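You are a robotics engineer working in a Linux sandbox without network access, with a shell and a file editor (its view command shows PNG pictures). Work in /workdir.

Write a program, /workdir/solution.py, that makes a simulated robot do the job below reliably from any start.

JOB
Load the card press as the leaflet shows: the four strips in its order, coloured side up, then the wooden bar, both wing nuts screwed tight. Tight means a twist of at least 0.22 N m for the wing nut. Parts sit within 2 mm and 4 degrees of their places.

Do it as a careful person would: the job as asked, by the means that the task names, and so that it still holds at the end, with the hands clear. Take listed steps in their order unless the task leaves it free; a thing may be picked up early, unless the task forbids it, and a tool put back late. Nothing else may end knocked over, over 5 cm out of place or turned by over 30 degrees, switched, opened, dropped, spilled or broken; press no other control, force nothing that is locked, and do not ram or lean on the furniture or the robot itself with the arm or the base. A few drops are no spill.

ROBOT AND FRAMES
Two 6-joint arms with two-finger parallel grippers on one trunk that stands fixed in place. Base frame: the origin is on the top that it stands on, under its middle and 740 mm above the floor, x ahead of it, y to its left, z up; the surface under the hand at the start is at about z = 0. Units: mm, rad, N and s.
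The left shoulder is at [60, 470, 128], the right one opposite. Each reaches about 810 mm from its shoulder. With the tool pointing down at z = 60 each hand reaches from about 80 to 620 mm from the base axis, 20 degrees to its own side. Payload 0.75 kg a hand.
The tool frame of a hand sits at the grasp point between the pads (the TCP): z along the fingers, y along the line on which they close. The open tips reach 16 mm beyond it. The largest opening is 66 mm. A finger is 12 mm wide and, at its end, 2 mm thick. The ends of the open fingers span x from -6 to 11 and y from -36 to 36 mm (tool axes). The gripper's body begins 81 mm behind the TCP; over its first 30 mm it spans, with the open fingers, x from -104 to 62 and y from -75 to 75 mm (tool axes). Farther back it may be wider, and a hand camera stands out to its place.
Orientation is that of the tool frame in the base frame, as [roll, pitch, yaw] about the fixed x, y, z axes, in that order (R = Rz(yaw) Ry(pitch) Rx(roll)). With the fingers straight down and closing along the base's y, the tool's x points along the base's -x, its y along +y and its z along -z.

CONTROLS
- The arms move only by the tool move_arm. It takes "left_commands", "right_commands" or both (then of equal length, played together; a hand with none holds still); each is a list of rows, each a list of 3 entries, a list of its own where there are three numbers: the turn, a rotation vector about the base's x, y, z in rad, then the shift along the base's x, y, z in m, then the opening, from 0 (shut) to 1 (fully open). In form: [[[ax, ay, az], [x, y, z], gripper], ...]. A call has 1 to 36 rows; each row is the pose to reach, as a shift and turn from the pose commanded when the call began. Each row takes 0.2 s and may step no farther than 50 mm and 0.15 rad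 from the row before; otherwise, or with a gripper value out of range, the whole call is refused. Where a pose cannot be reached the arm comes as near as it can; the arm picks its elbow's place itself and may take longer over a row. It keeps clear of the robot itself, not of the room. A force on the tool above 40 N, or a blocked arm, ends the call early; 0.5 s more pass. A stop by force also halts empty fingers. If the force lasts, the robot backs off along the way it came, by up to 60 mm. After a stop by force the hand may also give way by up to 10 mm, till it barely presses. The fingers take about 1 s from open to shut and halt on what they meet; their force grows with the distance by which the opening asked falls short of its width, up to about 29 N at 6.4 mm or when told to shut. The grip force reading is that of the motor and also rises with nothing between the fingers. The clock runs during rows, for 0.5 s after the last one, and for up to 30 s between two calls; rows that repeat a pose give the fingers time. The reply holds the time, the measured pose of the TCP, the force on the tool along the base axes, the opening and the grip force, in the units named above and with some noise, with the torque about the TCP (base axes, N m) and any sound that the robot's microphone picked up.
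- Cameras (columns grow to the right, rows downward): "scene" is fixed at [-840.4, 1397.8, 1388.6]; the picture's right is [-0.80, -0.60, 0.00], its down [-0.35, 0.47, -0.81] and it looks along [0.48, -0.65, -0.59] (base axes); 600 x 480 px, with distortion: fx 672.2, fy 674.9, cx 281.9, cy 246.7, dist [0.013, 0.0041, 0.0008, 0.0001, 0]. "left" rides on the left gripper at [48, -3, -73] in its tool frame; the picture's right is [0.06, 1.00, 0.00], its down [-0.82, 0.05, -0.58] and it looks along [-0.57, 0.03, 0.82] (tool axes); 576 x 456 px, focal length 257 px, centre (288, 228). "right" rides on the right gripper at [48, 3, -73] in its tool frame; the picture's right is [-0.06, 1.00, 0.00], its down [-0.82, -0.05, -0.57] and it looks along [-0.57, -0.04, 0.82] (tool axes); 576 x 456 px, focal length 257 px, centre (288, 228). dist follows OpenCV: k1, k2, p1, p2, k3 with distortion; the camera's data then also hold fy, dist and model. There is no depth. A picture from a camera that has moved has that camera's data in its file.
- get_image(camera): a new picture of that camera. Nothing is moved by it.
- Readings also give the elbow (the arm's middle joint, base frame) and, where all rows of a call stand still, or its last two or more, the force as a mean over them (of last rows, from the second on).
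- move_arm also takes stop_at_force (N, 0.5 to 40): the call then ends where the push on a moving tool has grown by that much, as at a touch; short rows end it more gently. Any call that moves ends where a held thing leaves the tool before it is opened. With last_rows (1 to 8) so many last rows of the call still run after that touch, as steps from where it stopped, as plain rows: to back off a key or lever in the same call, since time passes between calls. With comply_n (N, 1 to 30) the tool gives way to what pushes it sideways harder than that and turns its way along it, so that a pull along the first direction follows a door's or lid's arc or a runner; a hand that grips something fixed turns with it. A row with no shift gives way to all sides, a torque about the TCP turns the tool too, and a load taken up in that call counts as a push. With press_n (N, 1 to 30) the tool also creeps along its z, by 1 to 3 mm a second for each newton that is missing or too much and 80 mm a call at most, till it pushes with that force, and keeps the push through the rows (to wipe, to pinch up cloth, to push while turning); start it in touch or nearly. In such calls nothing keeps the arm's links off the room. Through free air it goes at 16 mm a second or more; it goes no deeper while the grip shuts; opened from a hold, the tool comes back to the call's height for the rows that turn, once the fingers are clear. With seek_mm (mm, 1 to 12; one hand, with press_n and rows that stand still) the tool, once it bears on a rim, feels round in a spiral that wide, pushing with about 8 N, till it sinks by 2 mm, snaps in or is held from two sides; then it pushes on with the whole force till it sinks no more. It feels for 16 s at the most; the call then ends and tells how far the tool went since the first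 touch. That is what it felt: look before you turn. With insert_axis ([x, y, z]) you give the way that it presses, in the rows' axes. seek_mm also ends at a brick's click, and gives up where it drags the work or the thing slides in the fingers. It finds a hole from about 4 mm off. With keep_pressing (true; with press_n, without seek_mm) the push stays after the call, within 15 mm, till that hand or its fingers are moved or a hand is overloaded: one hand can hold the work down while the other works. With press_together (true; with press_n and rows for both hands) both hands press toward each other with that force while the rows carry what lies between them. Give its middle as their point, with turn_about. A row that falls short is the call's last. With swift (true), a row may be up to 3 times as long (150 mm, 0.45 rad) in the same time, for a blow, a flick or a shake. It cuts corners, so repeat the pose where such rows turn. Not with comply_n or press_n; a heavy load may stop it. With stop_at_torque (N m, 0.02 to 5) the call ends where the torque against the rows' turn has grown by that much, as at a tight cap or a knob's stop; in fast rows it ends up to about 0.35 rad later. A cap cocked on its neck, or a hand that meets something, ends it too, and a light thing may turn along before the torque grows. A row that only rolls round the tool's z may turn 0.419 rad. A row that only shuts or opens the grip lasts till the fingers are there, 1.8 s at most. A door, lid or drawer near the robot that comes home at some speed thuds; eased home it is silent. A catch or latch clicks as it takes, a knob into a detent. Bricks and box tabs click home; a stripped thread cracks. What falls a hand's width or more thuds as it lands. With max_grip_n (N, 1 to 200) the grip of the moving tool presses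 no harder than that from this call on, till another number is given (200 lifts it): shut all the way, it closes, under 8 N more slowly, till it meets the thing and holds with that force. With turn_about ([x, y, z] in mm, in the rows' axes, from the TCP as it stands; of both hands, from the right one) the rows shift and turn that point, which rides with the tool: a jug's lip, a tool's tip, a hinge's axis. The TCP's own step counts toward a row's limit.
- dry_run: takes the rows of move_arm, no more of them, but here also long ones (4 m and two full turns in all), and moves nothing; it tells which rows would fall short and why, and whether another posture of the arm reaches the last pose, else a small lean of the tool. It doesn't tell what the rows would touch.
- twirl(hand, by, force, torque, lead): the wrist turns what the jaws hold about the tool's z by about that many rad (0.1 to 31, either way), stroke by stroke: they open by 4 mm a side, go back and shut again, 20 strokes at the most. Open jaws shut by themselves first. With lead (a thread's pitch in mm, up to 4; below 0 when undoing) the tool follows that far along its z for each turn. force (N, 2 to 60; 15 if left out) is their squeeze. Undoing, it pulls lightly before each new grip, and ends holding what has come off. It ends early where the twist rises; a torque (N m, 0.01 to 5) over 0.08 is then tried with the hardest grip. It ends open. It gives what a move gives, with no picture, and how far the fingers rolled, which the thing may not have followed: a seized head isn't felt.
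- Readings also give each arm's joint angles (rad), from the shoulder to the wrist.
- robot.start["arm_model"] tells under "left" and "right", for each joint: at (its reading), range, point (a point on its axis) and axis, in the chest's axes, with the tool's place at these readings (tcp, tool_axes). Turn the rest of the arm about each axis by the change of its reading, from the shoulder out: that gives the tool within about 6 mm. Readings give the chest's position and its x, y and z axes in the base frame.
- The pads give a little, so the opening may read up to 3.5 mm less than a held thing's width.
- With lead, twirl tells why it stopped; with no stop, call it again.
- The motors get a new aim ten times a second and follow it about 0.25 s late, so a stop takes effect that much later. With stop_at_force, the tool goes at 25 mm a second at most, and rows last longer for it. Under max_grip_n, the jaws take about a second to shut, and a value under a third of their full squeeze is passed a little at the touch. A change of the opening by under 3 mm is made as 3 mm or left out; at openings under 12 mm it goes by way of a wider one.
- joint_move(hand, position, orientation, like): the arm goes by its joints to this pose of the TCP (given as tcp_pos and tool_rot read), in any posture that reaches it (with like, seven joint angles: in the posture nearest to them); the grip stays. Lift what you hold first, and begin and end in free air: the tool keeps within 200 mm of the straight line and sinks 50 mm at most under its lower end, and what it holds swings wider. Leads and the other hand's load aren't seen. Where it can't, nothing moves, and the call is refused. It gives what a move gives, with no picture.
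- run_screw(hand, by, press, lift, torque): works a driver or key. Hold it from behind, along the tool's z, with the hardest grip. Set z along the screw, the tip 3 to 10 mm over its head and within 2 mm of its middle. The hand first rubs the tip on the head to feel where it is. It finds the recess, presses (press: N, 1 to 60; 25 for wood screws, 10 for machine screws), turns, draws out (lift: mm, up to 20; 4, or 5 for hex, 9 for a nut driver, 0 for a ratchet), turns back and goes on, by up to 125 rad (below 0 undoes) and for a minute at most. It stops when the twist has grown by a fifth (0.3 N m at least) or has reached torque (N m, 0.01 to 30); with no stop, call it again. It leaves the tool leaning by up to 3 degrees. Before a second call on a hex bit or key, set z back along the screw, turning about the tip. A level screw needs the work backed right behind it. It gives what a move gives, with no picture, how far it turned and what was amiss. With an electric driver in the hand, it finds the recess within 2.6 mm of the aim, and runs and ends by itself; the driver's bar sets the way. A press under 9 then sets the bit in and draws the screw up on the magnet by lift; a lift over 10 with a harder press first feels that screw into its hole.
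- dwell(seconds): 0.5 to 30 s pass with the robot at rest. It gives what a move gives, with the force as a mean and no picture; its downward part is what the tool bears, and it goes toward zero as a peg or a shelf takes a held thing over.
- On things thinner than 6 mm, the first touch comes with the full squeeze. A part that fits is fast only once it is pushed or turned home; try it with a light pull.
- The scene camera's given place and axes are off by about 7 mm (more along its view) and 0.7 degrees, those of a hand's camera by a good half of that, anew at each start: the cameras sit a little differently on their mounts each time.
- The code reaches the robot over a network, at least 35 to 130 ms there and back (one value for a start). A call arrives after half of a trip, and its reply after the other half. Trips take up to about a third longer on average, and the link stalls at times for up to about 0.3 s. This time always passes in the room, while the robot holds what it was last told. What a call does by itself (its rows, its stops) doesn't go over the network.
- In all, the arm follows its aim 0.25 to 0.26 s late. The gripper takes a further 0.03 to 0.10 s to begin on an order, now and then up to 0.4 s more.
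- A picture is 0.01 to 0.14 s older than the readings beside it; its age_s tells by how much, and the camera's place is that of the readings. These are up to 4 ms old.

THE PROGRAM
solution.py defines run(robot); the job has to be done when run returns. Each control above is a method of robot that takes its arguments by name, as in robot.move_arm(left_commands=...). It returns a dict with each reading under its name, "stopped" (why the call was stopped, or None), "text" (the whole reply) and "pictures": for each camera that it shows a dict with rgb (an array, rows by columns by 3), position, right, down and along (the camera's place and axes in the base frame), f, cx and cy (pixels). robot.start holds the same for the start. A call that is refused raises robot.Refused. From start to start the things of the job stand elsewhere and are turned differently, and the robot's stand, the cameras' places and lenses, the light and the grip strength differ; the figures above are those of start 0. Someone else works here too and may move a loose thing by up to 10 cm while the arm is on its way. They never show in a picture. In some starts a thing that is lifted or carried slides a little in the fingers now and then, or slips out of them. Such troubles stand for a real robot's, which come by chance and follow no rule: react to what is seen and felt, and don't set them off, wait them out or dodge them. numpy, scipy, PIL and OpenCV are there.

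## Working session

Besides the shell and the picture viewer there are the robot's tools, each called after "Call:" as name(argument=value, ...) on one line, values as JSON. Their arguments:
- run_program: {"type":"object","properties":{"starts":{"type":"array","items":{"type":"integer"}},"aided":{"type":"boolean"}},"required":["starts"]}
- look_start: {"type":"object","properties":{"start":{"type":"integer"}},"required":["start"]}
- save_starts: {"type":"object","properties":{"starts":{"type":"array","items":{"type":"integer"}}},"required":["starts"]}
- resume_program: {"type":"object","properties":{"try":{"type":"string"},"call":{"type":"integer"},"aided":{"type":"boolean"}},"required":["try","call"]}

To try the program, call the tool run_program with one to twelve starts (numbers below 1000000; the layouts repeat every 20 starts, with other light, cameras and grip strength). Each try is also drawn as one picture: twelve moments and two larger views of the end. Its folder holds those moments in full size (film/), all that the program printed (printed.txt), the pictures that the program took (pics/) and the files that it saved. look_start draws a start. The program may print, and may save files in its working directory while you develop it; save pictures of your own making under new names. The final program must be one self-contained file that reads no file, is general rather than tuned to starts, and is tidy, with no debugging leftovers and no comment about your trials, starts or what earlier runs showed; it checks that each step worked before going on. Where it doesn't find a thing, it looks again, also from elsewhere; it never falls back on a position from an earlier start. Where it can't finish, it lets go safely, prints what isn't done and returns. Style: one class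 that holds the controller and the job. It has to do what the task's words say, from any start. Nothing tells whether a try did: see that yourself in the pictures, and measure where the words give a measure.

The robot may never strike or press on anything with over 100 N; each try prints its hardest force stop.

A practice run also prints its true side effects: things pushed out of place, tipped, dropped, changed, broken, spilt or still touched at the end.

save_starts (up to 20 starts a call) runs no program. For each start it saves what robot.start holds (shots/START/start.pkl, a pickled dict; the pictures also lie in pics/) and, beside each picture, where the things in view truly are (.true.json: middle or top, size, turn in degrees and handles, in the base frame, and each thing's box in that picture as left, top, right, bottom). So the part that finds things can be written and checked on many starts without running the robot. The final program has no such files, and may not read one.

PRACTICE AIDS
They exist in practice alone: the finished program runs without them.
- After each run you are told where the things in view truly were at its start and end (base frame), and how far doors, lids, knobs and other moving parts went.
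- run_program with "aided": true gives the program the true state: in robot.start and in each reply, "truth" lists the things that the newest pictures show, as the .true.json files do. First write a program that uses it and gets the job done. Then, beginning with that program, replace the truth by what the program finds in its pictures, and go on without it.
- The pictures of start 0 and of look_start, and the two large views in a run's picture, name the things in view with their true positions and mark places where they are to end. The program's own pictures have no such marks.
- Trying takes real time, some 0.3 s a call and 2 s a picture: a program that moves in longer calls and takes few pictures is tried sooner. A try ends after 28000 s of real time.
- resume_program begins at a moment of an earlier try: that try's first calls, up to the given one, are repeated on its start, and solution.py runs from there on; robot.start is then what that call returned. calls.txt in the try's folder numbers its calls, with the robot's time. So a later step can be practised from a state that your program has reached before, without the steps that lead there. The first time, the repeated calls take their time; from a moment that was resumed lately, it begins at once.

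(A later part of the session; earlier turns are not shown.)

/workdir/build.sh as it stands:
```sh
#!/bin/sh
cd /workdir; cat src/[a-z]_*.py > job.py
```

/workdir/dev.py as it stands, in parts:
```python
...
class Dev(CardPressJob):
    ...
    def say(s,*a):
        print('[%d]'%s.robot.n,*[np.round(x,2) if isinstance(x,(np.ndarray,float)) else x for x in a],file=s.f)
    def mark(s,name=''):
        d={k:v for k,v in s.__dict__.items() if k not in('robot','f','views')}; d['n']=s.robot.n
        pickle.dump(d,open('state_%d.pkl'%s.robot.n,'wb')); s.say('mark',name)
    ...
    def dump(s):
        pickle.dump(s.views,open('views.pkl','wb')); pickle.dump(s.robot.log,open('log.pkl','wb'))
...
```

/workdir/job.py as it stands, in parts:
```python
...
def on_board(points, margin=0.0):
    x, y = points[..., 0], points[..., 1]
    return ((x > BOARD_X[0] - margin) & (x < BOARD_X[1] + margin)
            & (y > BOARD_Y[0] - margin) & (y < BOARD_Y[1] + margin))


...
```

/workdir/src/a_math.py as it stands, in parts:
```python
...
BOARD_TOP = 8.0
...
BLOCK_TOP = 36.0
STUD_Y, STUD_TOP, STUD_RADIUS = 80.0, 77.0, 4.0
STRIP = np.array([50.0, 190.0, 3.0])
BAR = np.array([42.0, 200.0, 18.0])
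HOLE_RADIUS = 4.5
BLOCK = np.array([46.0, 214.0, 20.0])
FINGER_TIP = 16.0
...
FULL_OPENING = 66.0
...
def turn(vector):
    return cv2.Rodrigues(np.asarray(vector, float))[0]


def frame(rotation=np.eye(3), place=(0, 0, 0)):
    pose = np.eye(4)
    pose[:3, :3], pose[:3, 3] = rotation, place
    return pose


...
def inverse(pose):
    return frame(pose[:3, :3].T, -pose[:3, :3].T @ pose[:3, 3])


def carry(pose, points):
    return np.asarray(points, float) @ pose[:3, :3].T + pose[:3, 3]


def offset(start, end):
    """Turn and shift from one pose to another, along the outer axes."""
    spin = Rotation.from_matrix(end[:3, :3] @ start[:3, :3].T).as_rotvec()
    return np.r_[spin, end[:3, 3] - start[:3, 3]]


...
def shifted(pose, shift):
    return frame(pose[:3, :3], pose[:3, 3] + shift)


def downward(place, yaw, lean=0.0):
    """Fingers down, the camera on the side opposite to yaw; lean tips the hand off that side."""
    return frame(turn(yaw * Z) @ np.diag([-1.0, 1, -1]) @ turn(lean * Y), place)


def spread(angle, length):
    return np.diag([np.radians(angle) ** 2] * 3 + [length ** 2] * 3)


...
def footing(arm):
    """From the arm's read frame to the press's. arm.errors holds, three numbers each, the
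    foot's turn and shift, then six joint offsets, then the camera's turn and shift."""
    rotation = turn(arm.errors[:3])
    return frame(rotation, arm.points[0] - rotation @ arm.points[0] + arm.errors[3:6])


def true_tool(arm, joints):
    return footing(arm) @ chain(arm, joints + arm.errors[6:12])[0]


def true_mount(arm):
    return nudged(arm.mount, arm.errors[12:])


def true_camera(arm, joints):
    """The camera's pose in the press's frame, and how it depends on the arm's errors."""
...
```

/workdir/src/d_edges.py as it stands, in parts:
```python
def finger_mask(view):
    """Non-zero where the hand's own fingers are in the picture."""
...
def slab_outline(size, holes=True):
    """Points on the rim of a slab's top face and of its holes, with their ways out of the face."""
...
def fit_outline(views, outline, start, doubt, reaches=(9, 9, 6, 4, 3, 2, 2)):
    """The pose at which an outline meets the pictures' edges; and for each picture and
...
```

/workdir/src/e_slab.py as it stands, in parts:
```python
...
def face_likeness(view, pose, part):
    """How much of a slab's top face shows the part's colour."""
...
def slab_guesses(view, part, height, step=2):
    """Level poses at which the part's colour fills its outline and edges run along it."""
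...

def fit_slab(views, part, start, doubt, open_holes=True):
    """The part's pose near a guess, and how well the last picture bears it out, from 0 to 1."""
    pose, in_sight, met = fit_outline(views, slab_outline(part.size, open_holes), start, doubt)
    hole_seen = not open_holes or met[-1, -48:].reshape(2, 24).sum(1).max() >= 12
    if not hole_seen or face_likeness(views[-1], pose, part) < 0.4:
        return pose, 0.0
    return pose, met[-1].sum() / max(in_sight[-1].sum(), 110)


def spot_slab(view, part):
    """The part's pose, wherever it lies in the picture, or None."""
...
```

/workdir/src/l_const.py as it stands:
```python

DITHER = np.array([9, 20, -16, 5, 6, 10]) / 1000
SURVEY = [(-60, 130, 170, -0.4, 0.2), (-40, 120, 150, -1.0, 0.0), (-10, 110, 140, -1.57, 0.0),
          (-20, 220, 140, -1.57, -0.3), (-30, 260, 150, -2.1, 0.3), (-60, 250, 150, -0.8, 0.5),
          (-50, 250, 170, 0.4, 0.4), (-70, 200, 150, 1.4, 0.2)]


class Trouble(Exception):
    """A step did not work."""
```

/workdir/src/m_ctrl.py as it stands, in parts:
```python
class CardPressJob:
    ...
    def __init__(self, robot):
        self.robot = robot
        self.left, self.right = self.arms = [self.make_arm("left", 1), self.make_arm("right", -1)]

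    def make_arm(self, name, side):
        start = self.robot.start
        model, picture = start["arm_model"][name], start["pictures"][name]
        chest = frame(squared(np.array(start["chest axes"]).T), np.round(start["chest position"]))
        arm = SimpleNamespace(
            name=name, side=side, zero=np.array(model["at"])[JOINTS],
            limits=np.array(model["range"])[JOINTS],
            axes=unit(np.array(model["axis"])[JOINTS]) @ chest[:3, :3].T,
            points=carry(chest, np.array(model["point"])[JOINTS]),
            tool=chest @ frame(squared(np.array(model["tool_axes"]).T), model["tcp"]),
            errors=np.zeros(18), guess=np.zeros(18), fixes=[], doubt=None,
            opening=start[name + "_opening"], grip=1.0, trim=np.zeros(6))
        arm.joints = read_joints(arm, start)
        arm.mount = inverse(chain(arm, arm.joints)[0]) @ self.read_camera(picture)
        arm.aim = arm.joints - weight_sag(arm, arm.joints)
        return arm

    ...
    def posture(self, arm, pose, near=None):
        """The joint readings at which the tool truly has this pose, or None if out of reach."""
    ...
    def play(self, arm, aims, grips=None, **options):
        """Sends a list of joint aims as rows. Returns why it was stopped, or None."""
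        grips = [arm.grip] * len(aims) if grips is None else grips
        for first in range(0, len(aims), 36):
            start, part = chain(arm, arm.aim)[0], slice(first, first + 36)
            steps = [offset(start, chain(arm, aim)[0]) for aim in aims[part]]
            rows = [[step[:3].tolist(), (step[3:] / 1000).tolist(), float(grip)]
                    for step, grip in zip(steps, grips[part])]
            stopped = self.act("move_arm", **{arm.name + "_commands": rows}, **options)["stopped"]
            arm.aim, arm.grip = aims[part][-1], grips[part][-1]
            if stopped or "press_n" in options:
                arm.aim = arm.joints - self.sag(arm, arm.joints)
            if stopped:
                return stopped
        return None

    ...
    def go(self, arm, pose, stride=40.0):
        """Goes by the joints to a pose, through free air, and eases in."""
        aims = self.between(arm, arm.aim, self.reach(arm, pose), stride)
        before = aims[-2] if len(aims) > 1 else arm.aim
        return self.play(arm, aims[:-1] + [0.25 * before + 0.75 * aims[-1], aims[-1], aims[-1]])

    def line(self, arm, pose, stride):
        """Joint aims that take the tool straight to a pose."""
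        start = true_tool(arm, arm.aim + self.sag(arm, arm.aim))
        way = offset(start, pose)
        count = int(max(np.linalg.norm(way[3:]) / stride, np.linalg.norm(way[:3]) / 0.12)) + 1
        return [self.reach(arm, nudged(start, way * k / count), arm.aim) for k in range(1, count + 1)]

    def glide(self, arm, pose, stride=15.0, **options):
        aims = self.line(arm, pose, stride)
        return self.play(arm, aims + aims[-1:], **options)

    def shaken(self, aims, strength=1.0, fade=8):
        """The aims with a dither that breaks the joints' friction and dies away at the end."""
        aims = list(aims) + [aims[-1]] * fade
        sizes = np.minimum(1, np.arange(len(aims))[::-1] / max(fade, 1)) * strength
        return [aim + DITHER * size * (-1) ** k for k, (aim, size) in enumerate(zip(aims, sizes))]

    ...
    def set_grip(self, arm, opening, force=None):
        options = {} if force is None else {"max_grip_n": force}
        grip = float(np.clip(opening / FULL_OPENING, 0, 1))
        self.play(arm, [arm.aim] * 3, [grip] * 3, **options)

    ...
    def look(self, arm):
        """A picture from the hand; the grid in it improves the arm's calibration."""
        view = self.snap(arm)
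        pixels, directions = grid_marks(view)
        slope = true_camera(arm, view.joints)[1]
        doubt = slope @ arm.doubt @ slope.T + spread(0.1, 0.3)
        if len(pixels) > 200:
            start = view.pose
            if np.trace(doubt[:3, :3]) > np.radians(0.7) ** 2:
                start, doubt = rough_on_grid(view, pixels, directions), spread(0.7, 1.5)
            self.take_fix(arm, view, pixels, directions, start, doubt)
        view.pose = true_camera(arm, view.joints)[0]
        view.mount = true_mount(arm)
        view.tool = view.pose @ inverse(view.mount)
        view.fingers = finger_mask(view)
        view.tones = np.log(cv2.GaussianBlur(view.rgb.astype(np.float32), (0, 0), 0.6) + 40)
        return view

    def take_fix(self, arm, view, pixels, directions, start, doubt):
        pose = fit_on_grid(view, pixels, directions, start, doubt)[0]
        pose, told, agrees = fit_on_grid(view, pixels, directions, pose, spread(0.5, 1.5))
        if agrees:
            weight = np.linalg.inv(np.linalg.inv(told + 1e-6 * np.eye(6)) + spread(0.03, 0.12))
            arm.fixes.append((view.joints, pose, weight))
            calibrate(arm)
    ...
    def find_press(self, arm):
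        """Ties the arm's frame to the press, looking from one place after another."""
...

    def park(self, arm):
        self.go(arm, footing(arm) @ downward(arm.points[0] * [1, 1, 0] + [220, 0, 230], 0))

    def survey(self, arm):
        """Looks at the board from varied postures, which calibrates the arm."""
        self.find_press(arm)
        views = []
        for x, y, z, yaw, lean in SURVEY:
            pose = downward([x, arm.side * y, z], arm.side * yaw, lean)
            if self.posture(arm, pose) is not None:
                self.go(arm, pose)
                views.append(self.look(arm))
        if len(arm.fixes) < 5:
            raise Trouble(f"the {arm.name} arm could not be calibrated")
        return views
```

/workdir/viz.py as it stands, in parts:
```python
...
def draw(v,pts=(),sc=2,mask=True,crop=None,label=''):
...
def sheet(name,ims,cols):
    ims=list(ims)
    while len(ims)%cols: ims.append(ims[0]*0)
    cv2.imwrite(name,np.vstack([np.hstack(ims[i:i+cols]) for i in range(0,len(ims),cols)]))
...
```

```bash
cd /workdir; sed -i 's/BLOCK = np.array(\[46.0, 214.0, 20.0\])/BLOCK = np.array([46.0, 216.0, 20.0])/' src/a_math.py
python - <<'EOF'
s=open('/workdir/src/m_ctrl.py').read()
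s=s.replace('''        self.left, self.right = self.arms = [self.make_arm("left", 1), self.make_arm("right", -1)]
''','''        self.left, self.right = self.arms = [self.make_arm("left", 1), self.make_arm("right", -1)]
        self.press = np.eye(4)
        self.stack_top = BLOCK_TOP
''')
s=s.replace('''            opening=start[name + "_opening"], grip=1.0, trim=np.zeros(6))''','''            opening=start[name + "_opening"], grip=1.0, trim=np.zeros(6), parked=False, overviews=[])''')
s=s.replace('''        grips = [arm.grip] * len(aims) if grips is None else grips
''','''        grips = [arm.grip] * len(aims) if grips is None else grips
        arm.parked = False
''')
a=s.index('    def park(self')
s=s[:a]+'''    def park(self, arm):
        if not arm.parked:
            self.rise(arm, TRAVEL)
            self.go(arm, footing(arm) @ downward(arm.points[0] * [1, 1, 0] + [220, 0, 230], 0))
            arm.parked = True

    def rise(self, arm, height):
        """Takes the tool straight up to a height, or as far as the arm reaches."""
        pose = self.pose(arm)
        for lift in np.arange(height - pose[2, 3], 5, -10):
            if self.posture(arm, shifted(pose, lift * Z), arm.joints) is not None:
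                self.glide(arm, shifted(pose, lift * Z), 25.0)
                return

    def take_turn(self, arm):
        """Clears the other arm out of the way."""
        self.park(self.left if arm is self.right else self.right)

    def overview(self, arm, spots):
        """Pictures from each of these places that the arm reaches."""
        for x, y, z, yaw, lean in spots:
            for closer in (0, 30, 60):
                pose = downward([x, arm.side * (y + closer), z - closer / 2], arm.side * yaw, lean)
                if self.posture(arm, pose) is not None:
                    self.go(arm, pose)
                    yield self.look(arm)
                    break

    def survey(self, arm):
        """Looks at the arm's half of the table from varied postures, which calibrates it."""
        self.take_turn(arm)
        self.find_press(arm)
        views = list(self.overview(arm, SURVEY + OVERVIEWS))
        if len(arm.fixes) < 5:
            raise Trouble(f"the {arm.name} arm could not be calibrated")
        for view in views:
            self.pose_view(arm, view)
        arm.overviews = views[-len(OVERVIEWS):]
        return views[:3]

    def measure_press(self, views):
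        flat = np.diag([1e-8, 1e-8, 1e-4, 1, 1, 0.01])
        block = frame(place=(BLOCK_TOP - BLOCK[2] / 2) * Z)
        pose, in_sight, met = fit_outline(views, slab_outline(BLOCK, False), block, flat, (4, 3, 2, 2))
        if met.sum() < 0.6 * in_sight.sum():
            raise Trouble("the press could not be measured")
        self.press = frame(turn(offset(block, pose)[2] * Z), pose[:3, 3] * [1, 1, 0])

'''
s=s.replace('''        view.pose = true_camera(arm, view.joints)[0]
        view.mount = true_mount(arm)
        view.tool = view.pose @ inverse(view.mount)
        view.fingers = finger_mask(view)
        view.tones = np.log(cv2.GaussianBlur(view.rgb.astype(np.float32), (0, 0), 0.6) + 40)
        return view
''','''        view.tones = np.log(cv2.GaussianBlur(view.rgb.astype(np.float32), (0, 0), 0.6) + 40)
        return self.pose_view(arm, view)

    @staticmethod
    def pose_view(arm, view):
        view.pose, view.tool = true_camera(arm, view.joints)[0], true_tool(arm, view.joints)
        view.fingers = finger_mask(view)
        return view
''')
open('/workdir/src/m_ctrl.py','w').write(s)
s=open('/workdir/src/l_const.py').read()
s='''
DITHER = np.array([9, 20, -16, 5, 6, 10]) / 1000
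TRAVEL = 130.0
# Places to look from, for the left arm and mirrored for the right: x, y, z, yaw, lean.
SURVEY = [(-40, 110, 160, -0.4, 0.1), (-20, 100, 150, -1.1, 0.0), (0, 110, 140, -1.7, -0.2),
          (-30, 260, 140, -2.1, 0.4), (-70, 200, 140, 1.4, 0.2)]
OVERVIEWS = [(-130, 60, 220, 0.0, 0.3), (-70, 250, 230, 0.0, 0.4), (30, 230, 190, -1.57, 0.25)]


class Trouble(Exception):
    """A step did not work."""

'''
open('/workdir/src/l_const.py','w').write(s)
EOF
cat > src/n_slab.py <<'EOF'
    # ------------------------------------------------------------ strips and bar

    def locate_slab(self, part):
        """Finds a loose part anew, from one place after another."""
        arms = sorted(self.arms, key=lambda arm: 0 if part.pose is None else -arm.side * part.pose[1, 3])
        for arm in arms:
            self.take_turn(arm)
            self.rise(arm, TRAVEL)
            for view in self.overview(arm, OVERVIEWS[::-1] + SURVEY):
                pose = spot_slab(view, part)
                if pose is not None:
                    return pose
        raise Trouble(f"{part.name} was not found")

    def seat(self, arm, part, bottom):
        """The part's pose on the studs at a height, its -y end on the arm's side."""
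        return self.press @ frame(turn(np.pi * (arm.side > 0) * Z), (bottom + part.size[2] / 2) * Z)

    def plan_slab_grip(self, part):
        """An arm, the part's pose with the held end as its -y end, and the tool's pose on it."""
        flipped = part.pose @ frame(turn(np.pi * Z))
        depth = min(part.size[2] + 2.0, 12.0)
        plans = []
        for arm in self.arms:
            for pose in (part.pose, flipped):
                spot = carry(pose, [0, -GRIP_ASIDE, part.size[2] / 2 - depth])
                ground = BOARD_TOP if on_board(spot, 30) else 0.0
                raised = max(0.0, ground + 1.0 - spot[2])
                for lean in (-0.1, -0.2, -0.3, -0.4, -0.5):
                    hold = downward([0, -GRIP_ASIDE, part.size[2] / 2 - depth + raised], np.pi / 2, lean)
                    hold = hold @ frame(place=-FINGER_TIP * Z)
                    postures = [self.posture(arm, tool) for tool in (
                        pose @ hold, shifted(pose @ hold, 80 * Z), self.seat(arm, part, STUD_TOP + 20) @ hold)]
                    if all(joints is not None for joints in postures):
                        cost = (sum(10 * max(0, 0.95 - joints[2]) for joints in postures) - 3 * lean
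                                + 0.3 * abs(postures[0][5]) - arm.side * pose[1, 3] / 100)
                        plans.append((cost, arm, pose, hold))
        if not plans:
            raise Trouble(f"{part.name} is out of reach")
        return min(plans, key=lambda plan: plan[0])[1:]

    def pick_slab(self, part):
        """Grips a part by its long edges, near one hole, and lifts it."""
        arm, pose, hold = self.plan_slab_grip(part)
        self.take_turn(arm)
        self.rise(arm, TRAVEL)
        if arm.opening < FULL_OPENING - 2:
            self.set_grip(arm, FULL_OPENING)
        self.go(arm, shifted(pose @ hold, 80 * Z))
        views = [self.look(arm)]
        pose, share = fit_slab(views, part, pose, spread(3, 5))
        if share < 0.65:
            part.pose = spot_slab(views[0], part)
            raise Trouble(f"{part.name} is not where it was seen")
        self.settle(arm, shifted(pose @ hold, 25 * Z), 2.0, 2)
        views.append(self.look(arm))
        part.pose, share = fit_slab(views, part, pose, spread(2, 3))
        if share < 0.65:
            raise Trouble(f"{part.name} has moved")
        self.settle(arm, part.pose @ hold, 1.3, 3)
        self.set_grip(arm, 0, part.squeeze)
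        grip = inverse(self.pose(arm)) @ part.pose
        if abs(arm.opening - part.size[0]) > 4.5:
            self.let_go(arm)
            raise Trouble(f"{part.name} was missed")
        self.rise(arm, STUD_TOP + 35)
        return arm, grip

    def let_go(self, arm):
        self.set_grip(arm, min(arm.opening + 12, FULL_OPENING), 200)
        self.rise(arm, TRAVEL)

    def held_slab(self, arm, part, grip, open_holes=True):
        """The part's pose in the tool's frame as the camera sees it now."""
        view = self.look(arm)
        if abs(arm.opening - part.size[0]) < 4.5:
            for pivot, slide in ((0, 0), (0.08, 0), (-0.08, 0), (0, 6), (0, -6), (0.18, 0), (-0.18, 0),
                                 (0.3, 0), (-0.3, 0)):
                tips = frame(place=(FINGER_TIP - 3) * Z)
                guess = view.tool @ tips @ frame(turn(pivot * Y), slide * X) @ inverse(tips) @ grip
                pose, share = fit_slab([view], part, guess, spread(3, 3), open_holes)
                if share > 0.7:
                    part.pose = pose
                    return inverse(view.tool) @ pose
        raise Trouble(f"{part.name} slipped out of the fingers")

    def on_studs(self, part, below):
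        """Whether both holes are round their studs, with the underside lower than a height."""
        holes = carry(inverse(self.press) @ part.pose,
                      [[0, -STUD_Y, -part.size[2] / 2], [0, STUD_Y, -part.size[2] / 2]])
        misses = np.hypot(holes[:, 0], np.abs(holes[:, 1]) - STUD_Y)
        return misses.max() < 2.5 and holes[:, 2].max() < below

    def thread_slab(self, arm, part, grip):
        """Lowers a held part over both studs and lets go of it just above the stack."""
        def holding(bottom, aside=(0, 0, 0)):
            spin, x, y = aside
            return self.seat(arm, part, bottom) @ frame(turn(spin * Z), [x, y, 0]) @ inverse(grip)

        grip = self.held_slab(arm, part, grip)
        self.go(arm, holding(STUD_TOP + 18), 25.0)
        for aside in THREADING_OFFSETS:
            grip = self.held_slab(arm, part, grip)
            self.settle(arm, holding(STUD_TOP + 4, aside), 0.8, 3)
            self.play(arm, self.shaken(self.line(arm, holding(STUD_TOP - 10, aside), 0.7), fade=4))
            grip = self.held_slab(arm, part, grip)
            if self.on_studs(part, STUD_TOP - 4):
                break
            self.glide(arm, shifted(self.pose(arm), (STUD_TOP + 22 - part.pose[2, 3]) * Z), 5.0)
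        else:
            raise Trouble(f"{part.name} would not go over the studs")
        for _ in range(3):
            self.play(arm, self.shaken(self.line(arm, holding(self.stack_top + 2.5), 2.0), fade=6))
            grip = self.held_slab(arm, part, grip)
            if self.on_studs(part, self.stack_top + 7):
                break
        self.set_grip(arm, part.size[0] + 12, 200)

    def check_slab(self, arm, part):
        """Whether the part lies on the stack."""
        expected = self.seat(arm, part, self.stack_top)
        self.glide(arm, shifted(self.pose(arm), 35 * Z))
        part.pose, share = fit_slab([self.look(arm)], part, expected, spread(1, 2), False)
        return share > 0.6 and self.on_studs(part, self.stack_top + 2.5)

    def load_slab(self, part):
        arm, grip = self.pick_slab(part)
        self.thread_slab(arm, part, grip)
        if not self.check_slab(arm, part):
            raise Trouble(f"{part.name} does not lie on the stack")
        self.stack_top += part.size[2]

    def first_sight(self, part):
        for arm in self.arms:
            for view in arm.overviews[::-1]:
                pose = spot_slab(view, part)
                if pose is not None:
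                    return pose
        return self.locate_slab(part)

EOF
python - <<'EOF'
s=open('/workdir/src/l_const.py').read()
s=s.replace("TRAVEL = 130.0\n","""TRAVEL = 130.0
GRIP_ASIDE = 40.0
THREADING_OFFSETS = [(0, 0, 0), (0, 0, 0), (0, 0.8, 0), (0, -0.8, 0), (0, 0, 0.8), (0, 0, -0.8),
                     (0.008, 0, 0), (-0.008, 0, 0)]
""")
open('/workdir/src/l_const.py','w').write(s)
s=open('/workdir/dev.py').read()
s+='''    def held_slab(s,arm,part,grip,*a):
        g=super().held_slab(arm,part,grip,*a); s.say(part.colour,'holes',carry(part.pose,[[0,-80,-part.size[2]/2],[0,80,-part.size[2]/2]]).round(1).ravel(),'slip',np.degrees(offset(grip,g)[:3]).round(1),offset(grip,g)[3:].round(1),'F',arm.force,arm.opening); return g
    def check_slab(s,arm,part):
        r=super().check_slab(arm,part); s.say(part.colour,'check',r,fmt(part.pose)); return r
    def settle(s,arm,pose,*a,**k):
        n=s.robot.n; m=super().settle(arm,pose,*a,**k); s.say('  settle',s.robot.n-n,m[3:].round(1),np.degrees(m[:3]).round(1)); return m
    def act(s,c,**k):
        r=super().act(c,**k)
        if r['stopped']: s.say('STOPPED',r['stopped'])
        return r
def fmt(T): return str(T[:3,3].round(1))+str(np.degrees(offset(np.eye(4),T)[:3]).round(1))
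'''
open('/workdir/dev.py','w').write(s)
EOF
./build.sh
cat > solution.py <<'EOF'
import sys; sys.path.insert(0,'/workdir')
from dev import *
def run(robot):
    j=Dev(robot)
    try:
        V=j.survey(j.left)+j.survey(j.right); j.measure_press(V); j.say('press',fmt(j.press)); j.mark()
        parts=[SimpleNamespace(name=c,colour=c,size=STRIP,squeeze=9,pose=None) for c in('red','white','blue','black')]+[SimpleNamespace(name='bar',colour='wood',size=BAR,squeeze=25,pose=None)]
        for p in parts:
            p.pose=j.first_sight(p); j.say(p.name,'at',fmt(p.pose))
            j.load_slab(p); j.mark()
        for a in j.arms: j.park(a)
        j.mark()
    finally: j.dump()
EOF
```

```text
(no output)
```

Call:
run_program(starts=[12], aided=true)

```text
start 12: the program crashed; ended at 238 s after 120 calls; force stops 0; side effects: none; picture: runs/009_start12/film.png
truly, at the start (base frame, mm): card strip middle [324.0, -245.0, 20.0], turned -90.0 degrees; card strip middle [414.0, 235.0, 20.0], turned -90.0 degrees; card strip middle [324.0, 235.0, 20.0], turned -90.0 degrees; card strip middle [414.0, -245.0, 20.0], turned -90.0 degrees; press bar middle [158.0, 207.0, 16.0], turned 29.0 degrees; wing nut middle [196.0, -138.0, 16.0], turned -71.0 degrees; wing nut middle [249.0, -331.0, 16.0], turned 150.0 degrees; card press middle [339.0, -5.0, 43.0], turned -90.0 degrees; press board middle [319.0, -5.0, 9.0], turned -90.0 degrees; leaflet middle [589.0, -17.0, 133.0], turned -91.0 degrees
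truly, at the end (base frame, mm): card strip middle [339.0, -5.0, 38.0], turned -90.0 degrees; card strip middle [338.0, -4.0, 41.0], turned -90.0 degrees; card strip middle [339.0, -4.0, 44.0], turned -90.0 degrees; card strip middle [414.0, -245.0, 20.0], turned -90.0 degrees; press bar middle [158.0, 207.0, 16.0], turned 29.0 degrees; wing nut middle [197.0, -140.0, 16.0], turned -70.0 degrees; wing nut middle [251.0, -332.0, 16.0], turned 150.0 degrees; card press middle [339.0, -5.0, 43.0], turned -90.0 degrees; press board middle [319.0, -5.0, 9.0], turned -90.0 degrees; leaflet middle [589.0, -17.0, 133.0], turned -91.0 degrees
Traceback (most recent call last):
  File "solution.py", line 10, in run
    j.load_slab(p); j.mark()
    ~~~~~~~~~~~^^^
  File "/workdir/job.py", line 899, in load_slab
    arm, grip = self.pick_slab(part)
                ~~~~~~~~~~~~~~^^^^^^
  File "/workdir/job.py", line 826, in pick_slab
    raise Trouble(f"{part.name} is not where it was seen")
job.Trouble: black is not where it was seen
```

```bash
cd /workdir; cat runs/009_start12/dev.txt; python - <<'EOF'
from viz import *
V=pickle.load(open('runs/009_start12/views.pkl','rb'))
part=SimpleNamespace(colour='black',size=STRIP)
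v=V[-1]; T=frame(place=[75,-240,19.5]); print(fit_slab([v],part,T,spread(3,5)), spot_slab(v,part))
sheet('v/m.png',[draw(v,[carry(T,slab_outline(STRIP)[0])],1) for v in V[11:16]+V[-4:]],3)
EOF
```

```text
[38] press [0.  0.2 0. ][ 0.  0. -0.]
[38] mark 
[38] red at [ -14.7 -239.8   20. ][-0.3  1.3  0.1]
[42]   settle 2 [1.9 0.7 0.2] [ 0.1 -0.1 -0.1]
[45]   settle 2 [0.9 0.2 0.8] [ 0.3 -0.2 -0.2]
[48] red holes [ -17.6 -321.1   91.9  -17.8 -161.1   91. ] slip [-0.3 -0.2 -0. ] [-0.4  0.6  0.2] F [ 0.   0.1 -2. ] 49.3
[50] red holes [  0.5 -82.1  92.9   0.3  77.9  93.5] slip [0.3 0.1 0. ] [0. 0. 0.] F [-2.4 -3.6 -0.3] 49.3
[53]   settle 3 [-0.  -0.   3.8] [ 0.2 -0.2 -0.2]
[55] red holes [  1.1 -79.5  71.    1.2  80.5  69.9] slip [-0.3  0.8  0.1] [ 0.1 -0.1  0.5] F [1.1 2.6 1. ] 49.3
[57] red holes [  1.1 -79.6  45.    0.8  80.4  45.6] slip [0.2 0.4 0. ] [0.1 0.  0.3] F [-1.  -0.5  0.9] 49.3
[59] red holes [  0.2 -79.7  40.2   0.2  80.3  40.5] slip [-0. -0. -0.] [ 0. -0. -0.] F [1.1 0.9 0.5] 49.3
[62] red check True [ 0.5  0.1 37.2][-0.  -0.1 -0. ]
[62] mark 
[62] white at [ 74.4 240.   20.6][ 0.1 -1.8 -0. ]
[68]   settle 2 [ 0.  -0.7  0.1] [ 0.1  0.4 -0. ]
[72]   settle 3 [ 1.3 -0.6  2.3] [-0.  -0.4  0. ]
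[75] white holes [ 69.9 320.9  94.   71.8 160.9  93.3] slip [-0.2 -0.3 -0.9] [-1.3 -0.5  0.5] F [-0.9  0.5 -1.8] 49.3
[77] white holes [ -2.6  82.9  97.2  -1.8 -77.1  97.8] slip [-0.1 -0.1 -0. ] [-0.   0.  -0.1] F [-2.4  3.9  0.1] 49.3
[80]   settle 3 [-0.8  0.8 -0.5] [0.2 0.1 0.1]
[82] white holes [ -0.2  80.8  67.   -0.3 -79.2  69.7] slip [ 0.3 -1.2  0.1] [-0.  -0.1 -1.2] F [ 0.5 -1.3  0.3] 49.3
[84] white holes [ -0.4  81.   44.2  -0.3 -79.   43.7] slip [0.4 0.2 0.2] [-0.1 -0.1  0.4] F [-1.4  1.9 -0.8] 49.3
[87] white check True [-0.4  1.  40.9][ -0.2   0.3 180. ]
[87] mark 
[87] blue at [-15.1 240.   20.3][ 0.1  1.  -0.1]
[93]   settle 2 [ 0.1 -1.1  0.7] [-0.2 -0.1 -0.3]
[97]   settle 3 [-1.3  1.1  0.6] [ 0.2  0.1 -0. ]
[100] blue holes [-13.2 320.4  92.1 -16.7 160.5  90.5] slip [-0.5 -0.1  1. ] [-1.6  1.3  0.6] F [ 0.3 -0.3 -2.1] 49.3
[102] blue holes [ -1.3  82.9  94.7  -2.5 -77.1  96. ] slip [-1.  -0.1  0. ] [ 0.1 -0.  -0. ] F [-3.1  3.3 -1. ] 49.3
[105]   settle 3 [-0.2 -0.1  1. ] [-0.1 -0.2  0.2]
[107] blue holes [  0.7  81.   69.9   0.7 -79.   68.1] slip [ 0.9  0.9 -0.2] [0.  0.1 0.5] F [-0.7  0.9 -1.4] 49.3
[109] blue holes [  0.3  80.2  46.4   0.5 -79.8  49.8] slip [-0.6 -0.9  0.2] [-0.  -0.1 -0.5] F [-0.6 -0.1  0. ] 49.3
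[111] blue holes [  0.2  80.5  48.4   0.5 -79.5  49. ] slip [ 1.3  0.1 -0.1] [-0.   0.1 -0. ] F [-0.5  0.4  0.4] 49.3
[113] blue holes [  0.3  80.8  45.2   0.8 -79.2  44.8] slip [-0.2  0.2 -0. ] [-0.  -0.   0.1] F [ 0.1 -0.1  0.1] 49.3
[116] blue check True [ 0.6  0.5 42.7][  -0.    -0.1 -179.9]
[116] mark 
[116] black at [-47.9  28.9  17.5][0.2 4.7 0.1]
(array([[   1.  ,    0.  ,   -0.02,   73.7 ],
       [  -0.  ,    1.  ,    0.  , -237.27],
       [   0.02,   -0.  ,    1.  ,   19.5 ],
       [   0.  ,    0.  ,    0.  ,    1.  ]]), np.float64(0.855072463768116)) None
```

View /workdir/v/m.png

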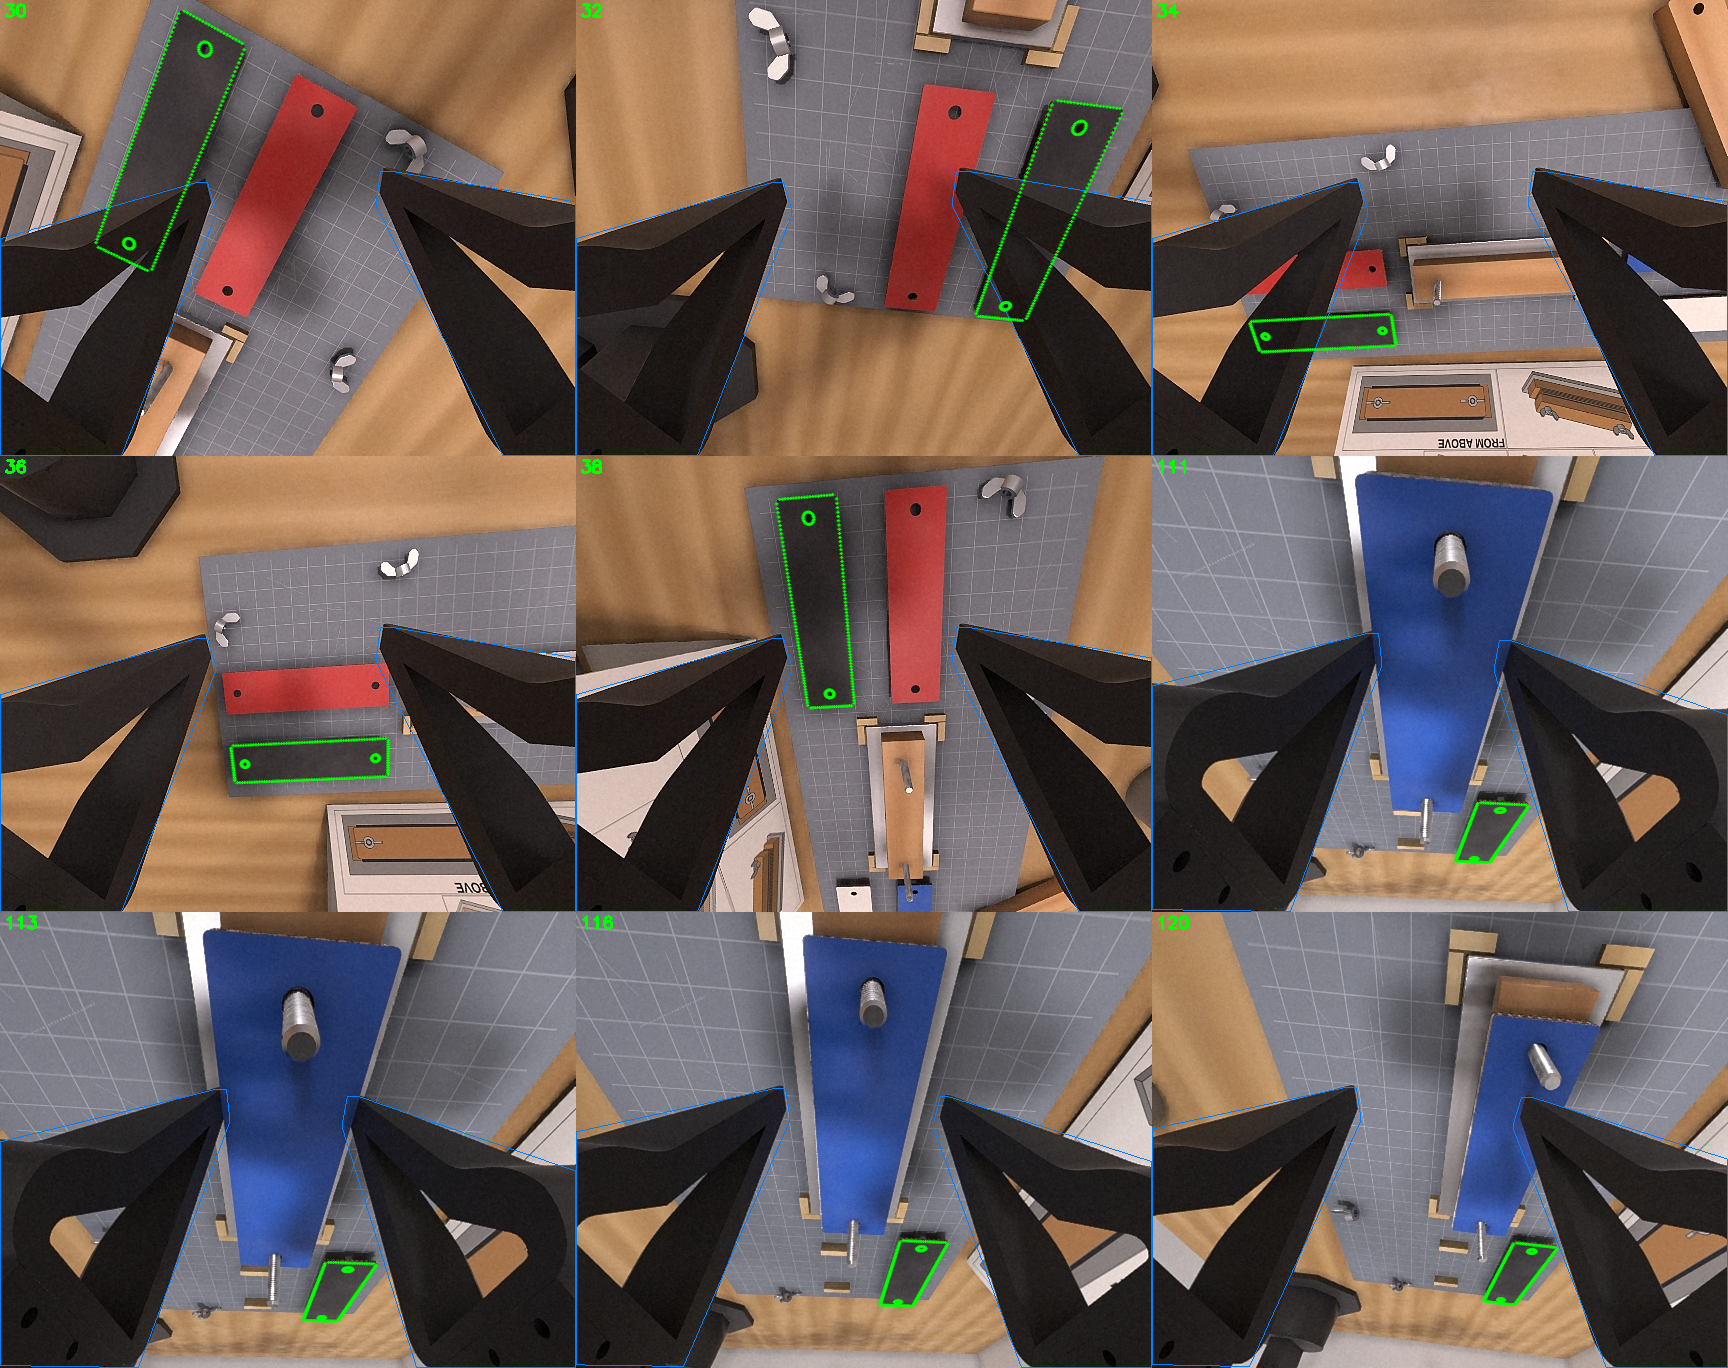

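```bash
cd /workdir; python - <<'EOF'
s=open('/workdir/src/e_slab.py').read()
a=s.index('def fit_slab'); 
s=s[:a]+'''def fit_slab(views, part, start, doubt, open_holes=True, least=110):
    """The part's pose near a guess, and how well the last picture bears it out, from 0 to 1.

    With fewer points of the outline in sight than least, the rest count as missed."""
    pose, in_sight, met = fit_outline(views, slab_outline(part.size, open_holes), start, doubt)
    hole_seen = not open_holes or met[-1, -48:].reshape(2, 24).sum(1).max() >= 12
    colour = min(1.0, face_likeness(views[-1], pose, part) / 0.6)
    return pose, hole_seen * colour * met[-1].sum() / max(in_sight[-1].sum(), least)


def spot_slab(views, part):
    """The part's pose, wherever it lies in the pictures, or None."""
    best, best_share = None, 0.6
    for height in (BOARD_TOP + 14, BOARD_TOP + 2, BLOCK_TOP + 10):
        for view in views:
            for guess in slab_guesses(view, part, max(height, part.size[2] + 5)):
                pose, share = fit_slab([view], part, guess, spread(3, 5), least=180)
                bare_press = np.abs(pose[:2, 3]).max() < 25 and pose[2, 3] < BLOCK_TOP
                if share > best_share and not bare_press:
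                    best, best_share = pose, share
        if best_share > 0.8:
            break
    return best

'''
open('/workdir/src/e_slab.py','w').write(s)
s=open('/workdir/src/n_slab.py').read()
a=s.index('    def first_sight')
s=s[:a]+'''    def first_sight(self, part):
        pose = spot_slab(self.left.overviews + self.right.overviews, part)
        return self.locate_slab(part) if pose is None else pose

'''
s=s.replace("spot_slab(view, part)","spot_slab([view], part)").replace("spot_slab(views[0], part)","spot_slab(views, part)")
open('/workdir/src/n_slab.py','w').write(s)
EOF
./build.sh
cat > solution.py <<'EOF'
import sys; sys.path.insert(0,'/workdir')
from dev import *
def run(robot):
    j=Dev(robot,'/workdir/runs/009_start12/state_116.pkl')
    try:
        parts=[SimpleNamespace(name=c,colour=c,size=STRIP,squeeze=9,pose=None) for c in('black',)]+[SimpleNamespace(name='bar',colour='wood',size=BAR,squeeze=25,pose=None)]
        for p in parts:
            p.pose=j.first_sight(p); j.say(p.name,'at',fmt(p.pose))
            j.load_slab(p); j.mark()
        for a in j.arms: j.park(a)
        j.mark()
    finally: j.dump()
EOF
```

```text
(no output)
```

Call:
resume_program(try="009_start12", call=116, aided=true)

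```text
start 12: the program ran to its end; ended at 404 s after 75 calls; force stops 0; side effects: none; picture: runs/010_start12/film.png
truly, at the start (base frame, mm): card strip middle [324.0, -245.0, 20.0], turned -90.0 degrees; card strip middle [414.0, 235.0, 20.0], turned -90.0 degrees; card strip middle [324.0, 235.0, 20.0], turned -90.0 degrees; card strip middle [414.0, -245.0, 20.0], turned -90.0 degrees; press bar middle [158.0, 207.0, 16.0], turned 29.0 degrees; wing nut middle [196.0, -138.0, 16.0], turned -71.0 degrees; wing nut middle [249.0, -331.0, 16.0], turned 150.0 degrees; card press middle [339.0, -5.0, 43.0], turned -90.0 degrees; press board middle [319.0, -5.0, 9.0], turned -90.0 degrees; leaflet middle [589.0, -17.0, 133.0], turned -91.0 degrees
truly, at the end (base frame, mm): card strip middle [339.0, -5.0, 37.0], turned -90.0 degrees; card strip middle [339.0, -4.0, 40.0], turned -90.0 degrees; card strip middle [340.0, -4.0, 43.0], turned -90.0 degrees; card strip middle [339.0, -4.0, 46.0], turned -90.0 degrees; press bar middle [339.0, -4.0, 57.0], turned 90.0 degrees; wing nut middle [197.0, -140.0, 16.0], turned -70.0 degrees; wing nut middle [251.0, -332.0, 16.0], turned 150.0 degrees
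```

```bash
cd /workdir; cat runs/010_start12/dev.txt
```

```text
[116] black at [  75.1 -239.8   19.1][-0.  0.  0.]
[123]   settle 2 [1.2 1.6 0.7] [ 0.1 -0.   0.1]
[127]   settle 3 [ 0.9 -0.1  1.2] [ 0.  -0.2  0.2]
[130] black holes [  72.4 -320.3   92.6   72.6 -160.3   91.6] slip [-0.2 -0.   0.5] [-0.5  0.6  0.1] F [-0.6 -0.1 -2.1] 49.3
[132] black holes [  0.9 -81.6  95.    0.8  78.4  95.3] slip [ 0.3  0.  -0. ] [ 0.1  0.  -0. ] F [-2.2 -4.4 -0.9] 49.3
[135]   settle 3 [-1.4 -1.6  1.1] [-0.3  0.3  0.1]
[137] black holes [  2.1 -77.7  76.8   1.7  82.3  76.7] slip [-0.   1.2 -0. ] [0.1 0.  0.6] F [0.9 0.8 5.1] 49.3
[139] black holes [  0.9 -79.8  88.4  -0.2  80.2  85.1] slip [-0.1  0.2  0. ] [ 0.  -0.   0.2] F [-0.9  0.8 -1.6] 49.3
[142]   settle 3 [ 0.2  0.5 -0.2] [ 0.2 -0.1  0.4]
[144] black holes [  0.7 -79.9  73.3   0.6  80.1  73.3] slip [ 0.2  0.6 -0. ] [-0.  -0.   0.3] F [-0.1 -1.2  0. ] 49.3
[146] black holes [ -0.6 -79.6  95.2  -0.8  79.1  74.8] slip [0.6 6.8 0.3] [ 0.7 -0.3  5.3] F [ 0.5  3.4 -3.1] 49.3
[149]   settle 3 [-0.3 -0.2 -1.6] [-0.2  0.1  0.1]
[151] black holes [  3.5 -79.6  76.8   4.3  80.4  76.8] slip [ 0.2  1.1 -0.1] [0.2 0.1 0.7] F [-0.5 -0.5  3.7] 49.3
[153] black holes [  1.6 -81.7  89.3   1.3  78.3  89. ] slip [-0.4 -0.9  0.1] [-0.2 -0.  -0.7] F [-0.2 -0.9 -2.1] 49.3
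[156]   settle 3 [1.1 2.  0.9] [ 0.5 -0.2 -0.2]
[158] black holes [ -0.3 -79.7  69.4   0.   80.3  69.4] slip [ 0.5  0.1 -0.1] [ 0.   0.1 -0. ] F [-0.9 -0.7  0. ] 49.3
[160] black holes [ -0.2 -79.5  51.2  -0.1  80.5  51.7] slip [-0.3  0.1  0. ] [0.  0.  0.1] F [-0.8 -1.3  0.3] 49.3
[163] black check True [-0.4  1.  47.6][-0.3 -0.2  0.2]
[163] mark 
[163] bar at [-180.1  211.7   17.3][ -3.3  -1.7 119.1]
[170]   settle 2 [ 0.2  0.8 -1.9] [ 0.1 -0.   0.2]
[172]   settle 1 [-0.   0.2 -1.2] [ 0.2  0.1 -0.3]
[175] wood holes [-110.5  252.    83.2 -251.3  176.8   72.5] slip [ 0.3 -0.2  0.3] [-1.2  1.1  0.6] F [-0.6 -0.5 -2.3] 41.3
[177] wood holes [ -2.6  82.8  88.9  -5.6 -77.2  88.2] slip [-0.4 -0.   0.1] [ 0.  -0.1 -0. ] F [-2.4  3.  -1.6] 41.3
[180]   settle 3 [0.5 0.2 4.6] [-0.3 -0.4  0.1]
[182] wood holes [ -0.4  81.   68.9  -0.  -79.   70. ] slip [-0.9 -0.2 -0.1] [-0.   0.3  0.1] F [ 1.6 -2.6 -0.8] 41.3
[184] wood holes [ -0.5  81.   57.   -0.6 -79.   58. ] slip [ 0.8  0.1 -0.1] [ 0.1 -0.  -0.2] F [-0.4  0.5 -1.4] 41.3
[186] wood holes [ -0.4  81.2  52.6   0.5 -78.8  54. ] slip [ 0.1 -0.2 -0.1] [-0.1 -0.1  0.4] F [ 0.  -1.4 -2.3] 41.3
[189] wood check True [ 0.4  1.2 56.7][ -0.2  -0.  180. ]
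[189] mark 
[191] mark 
```

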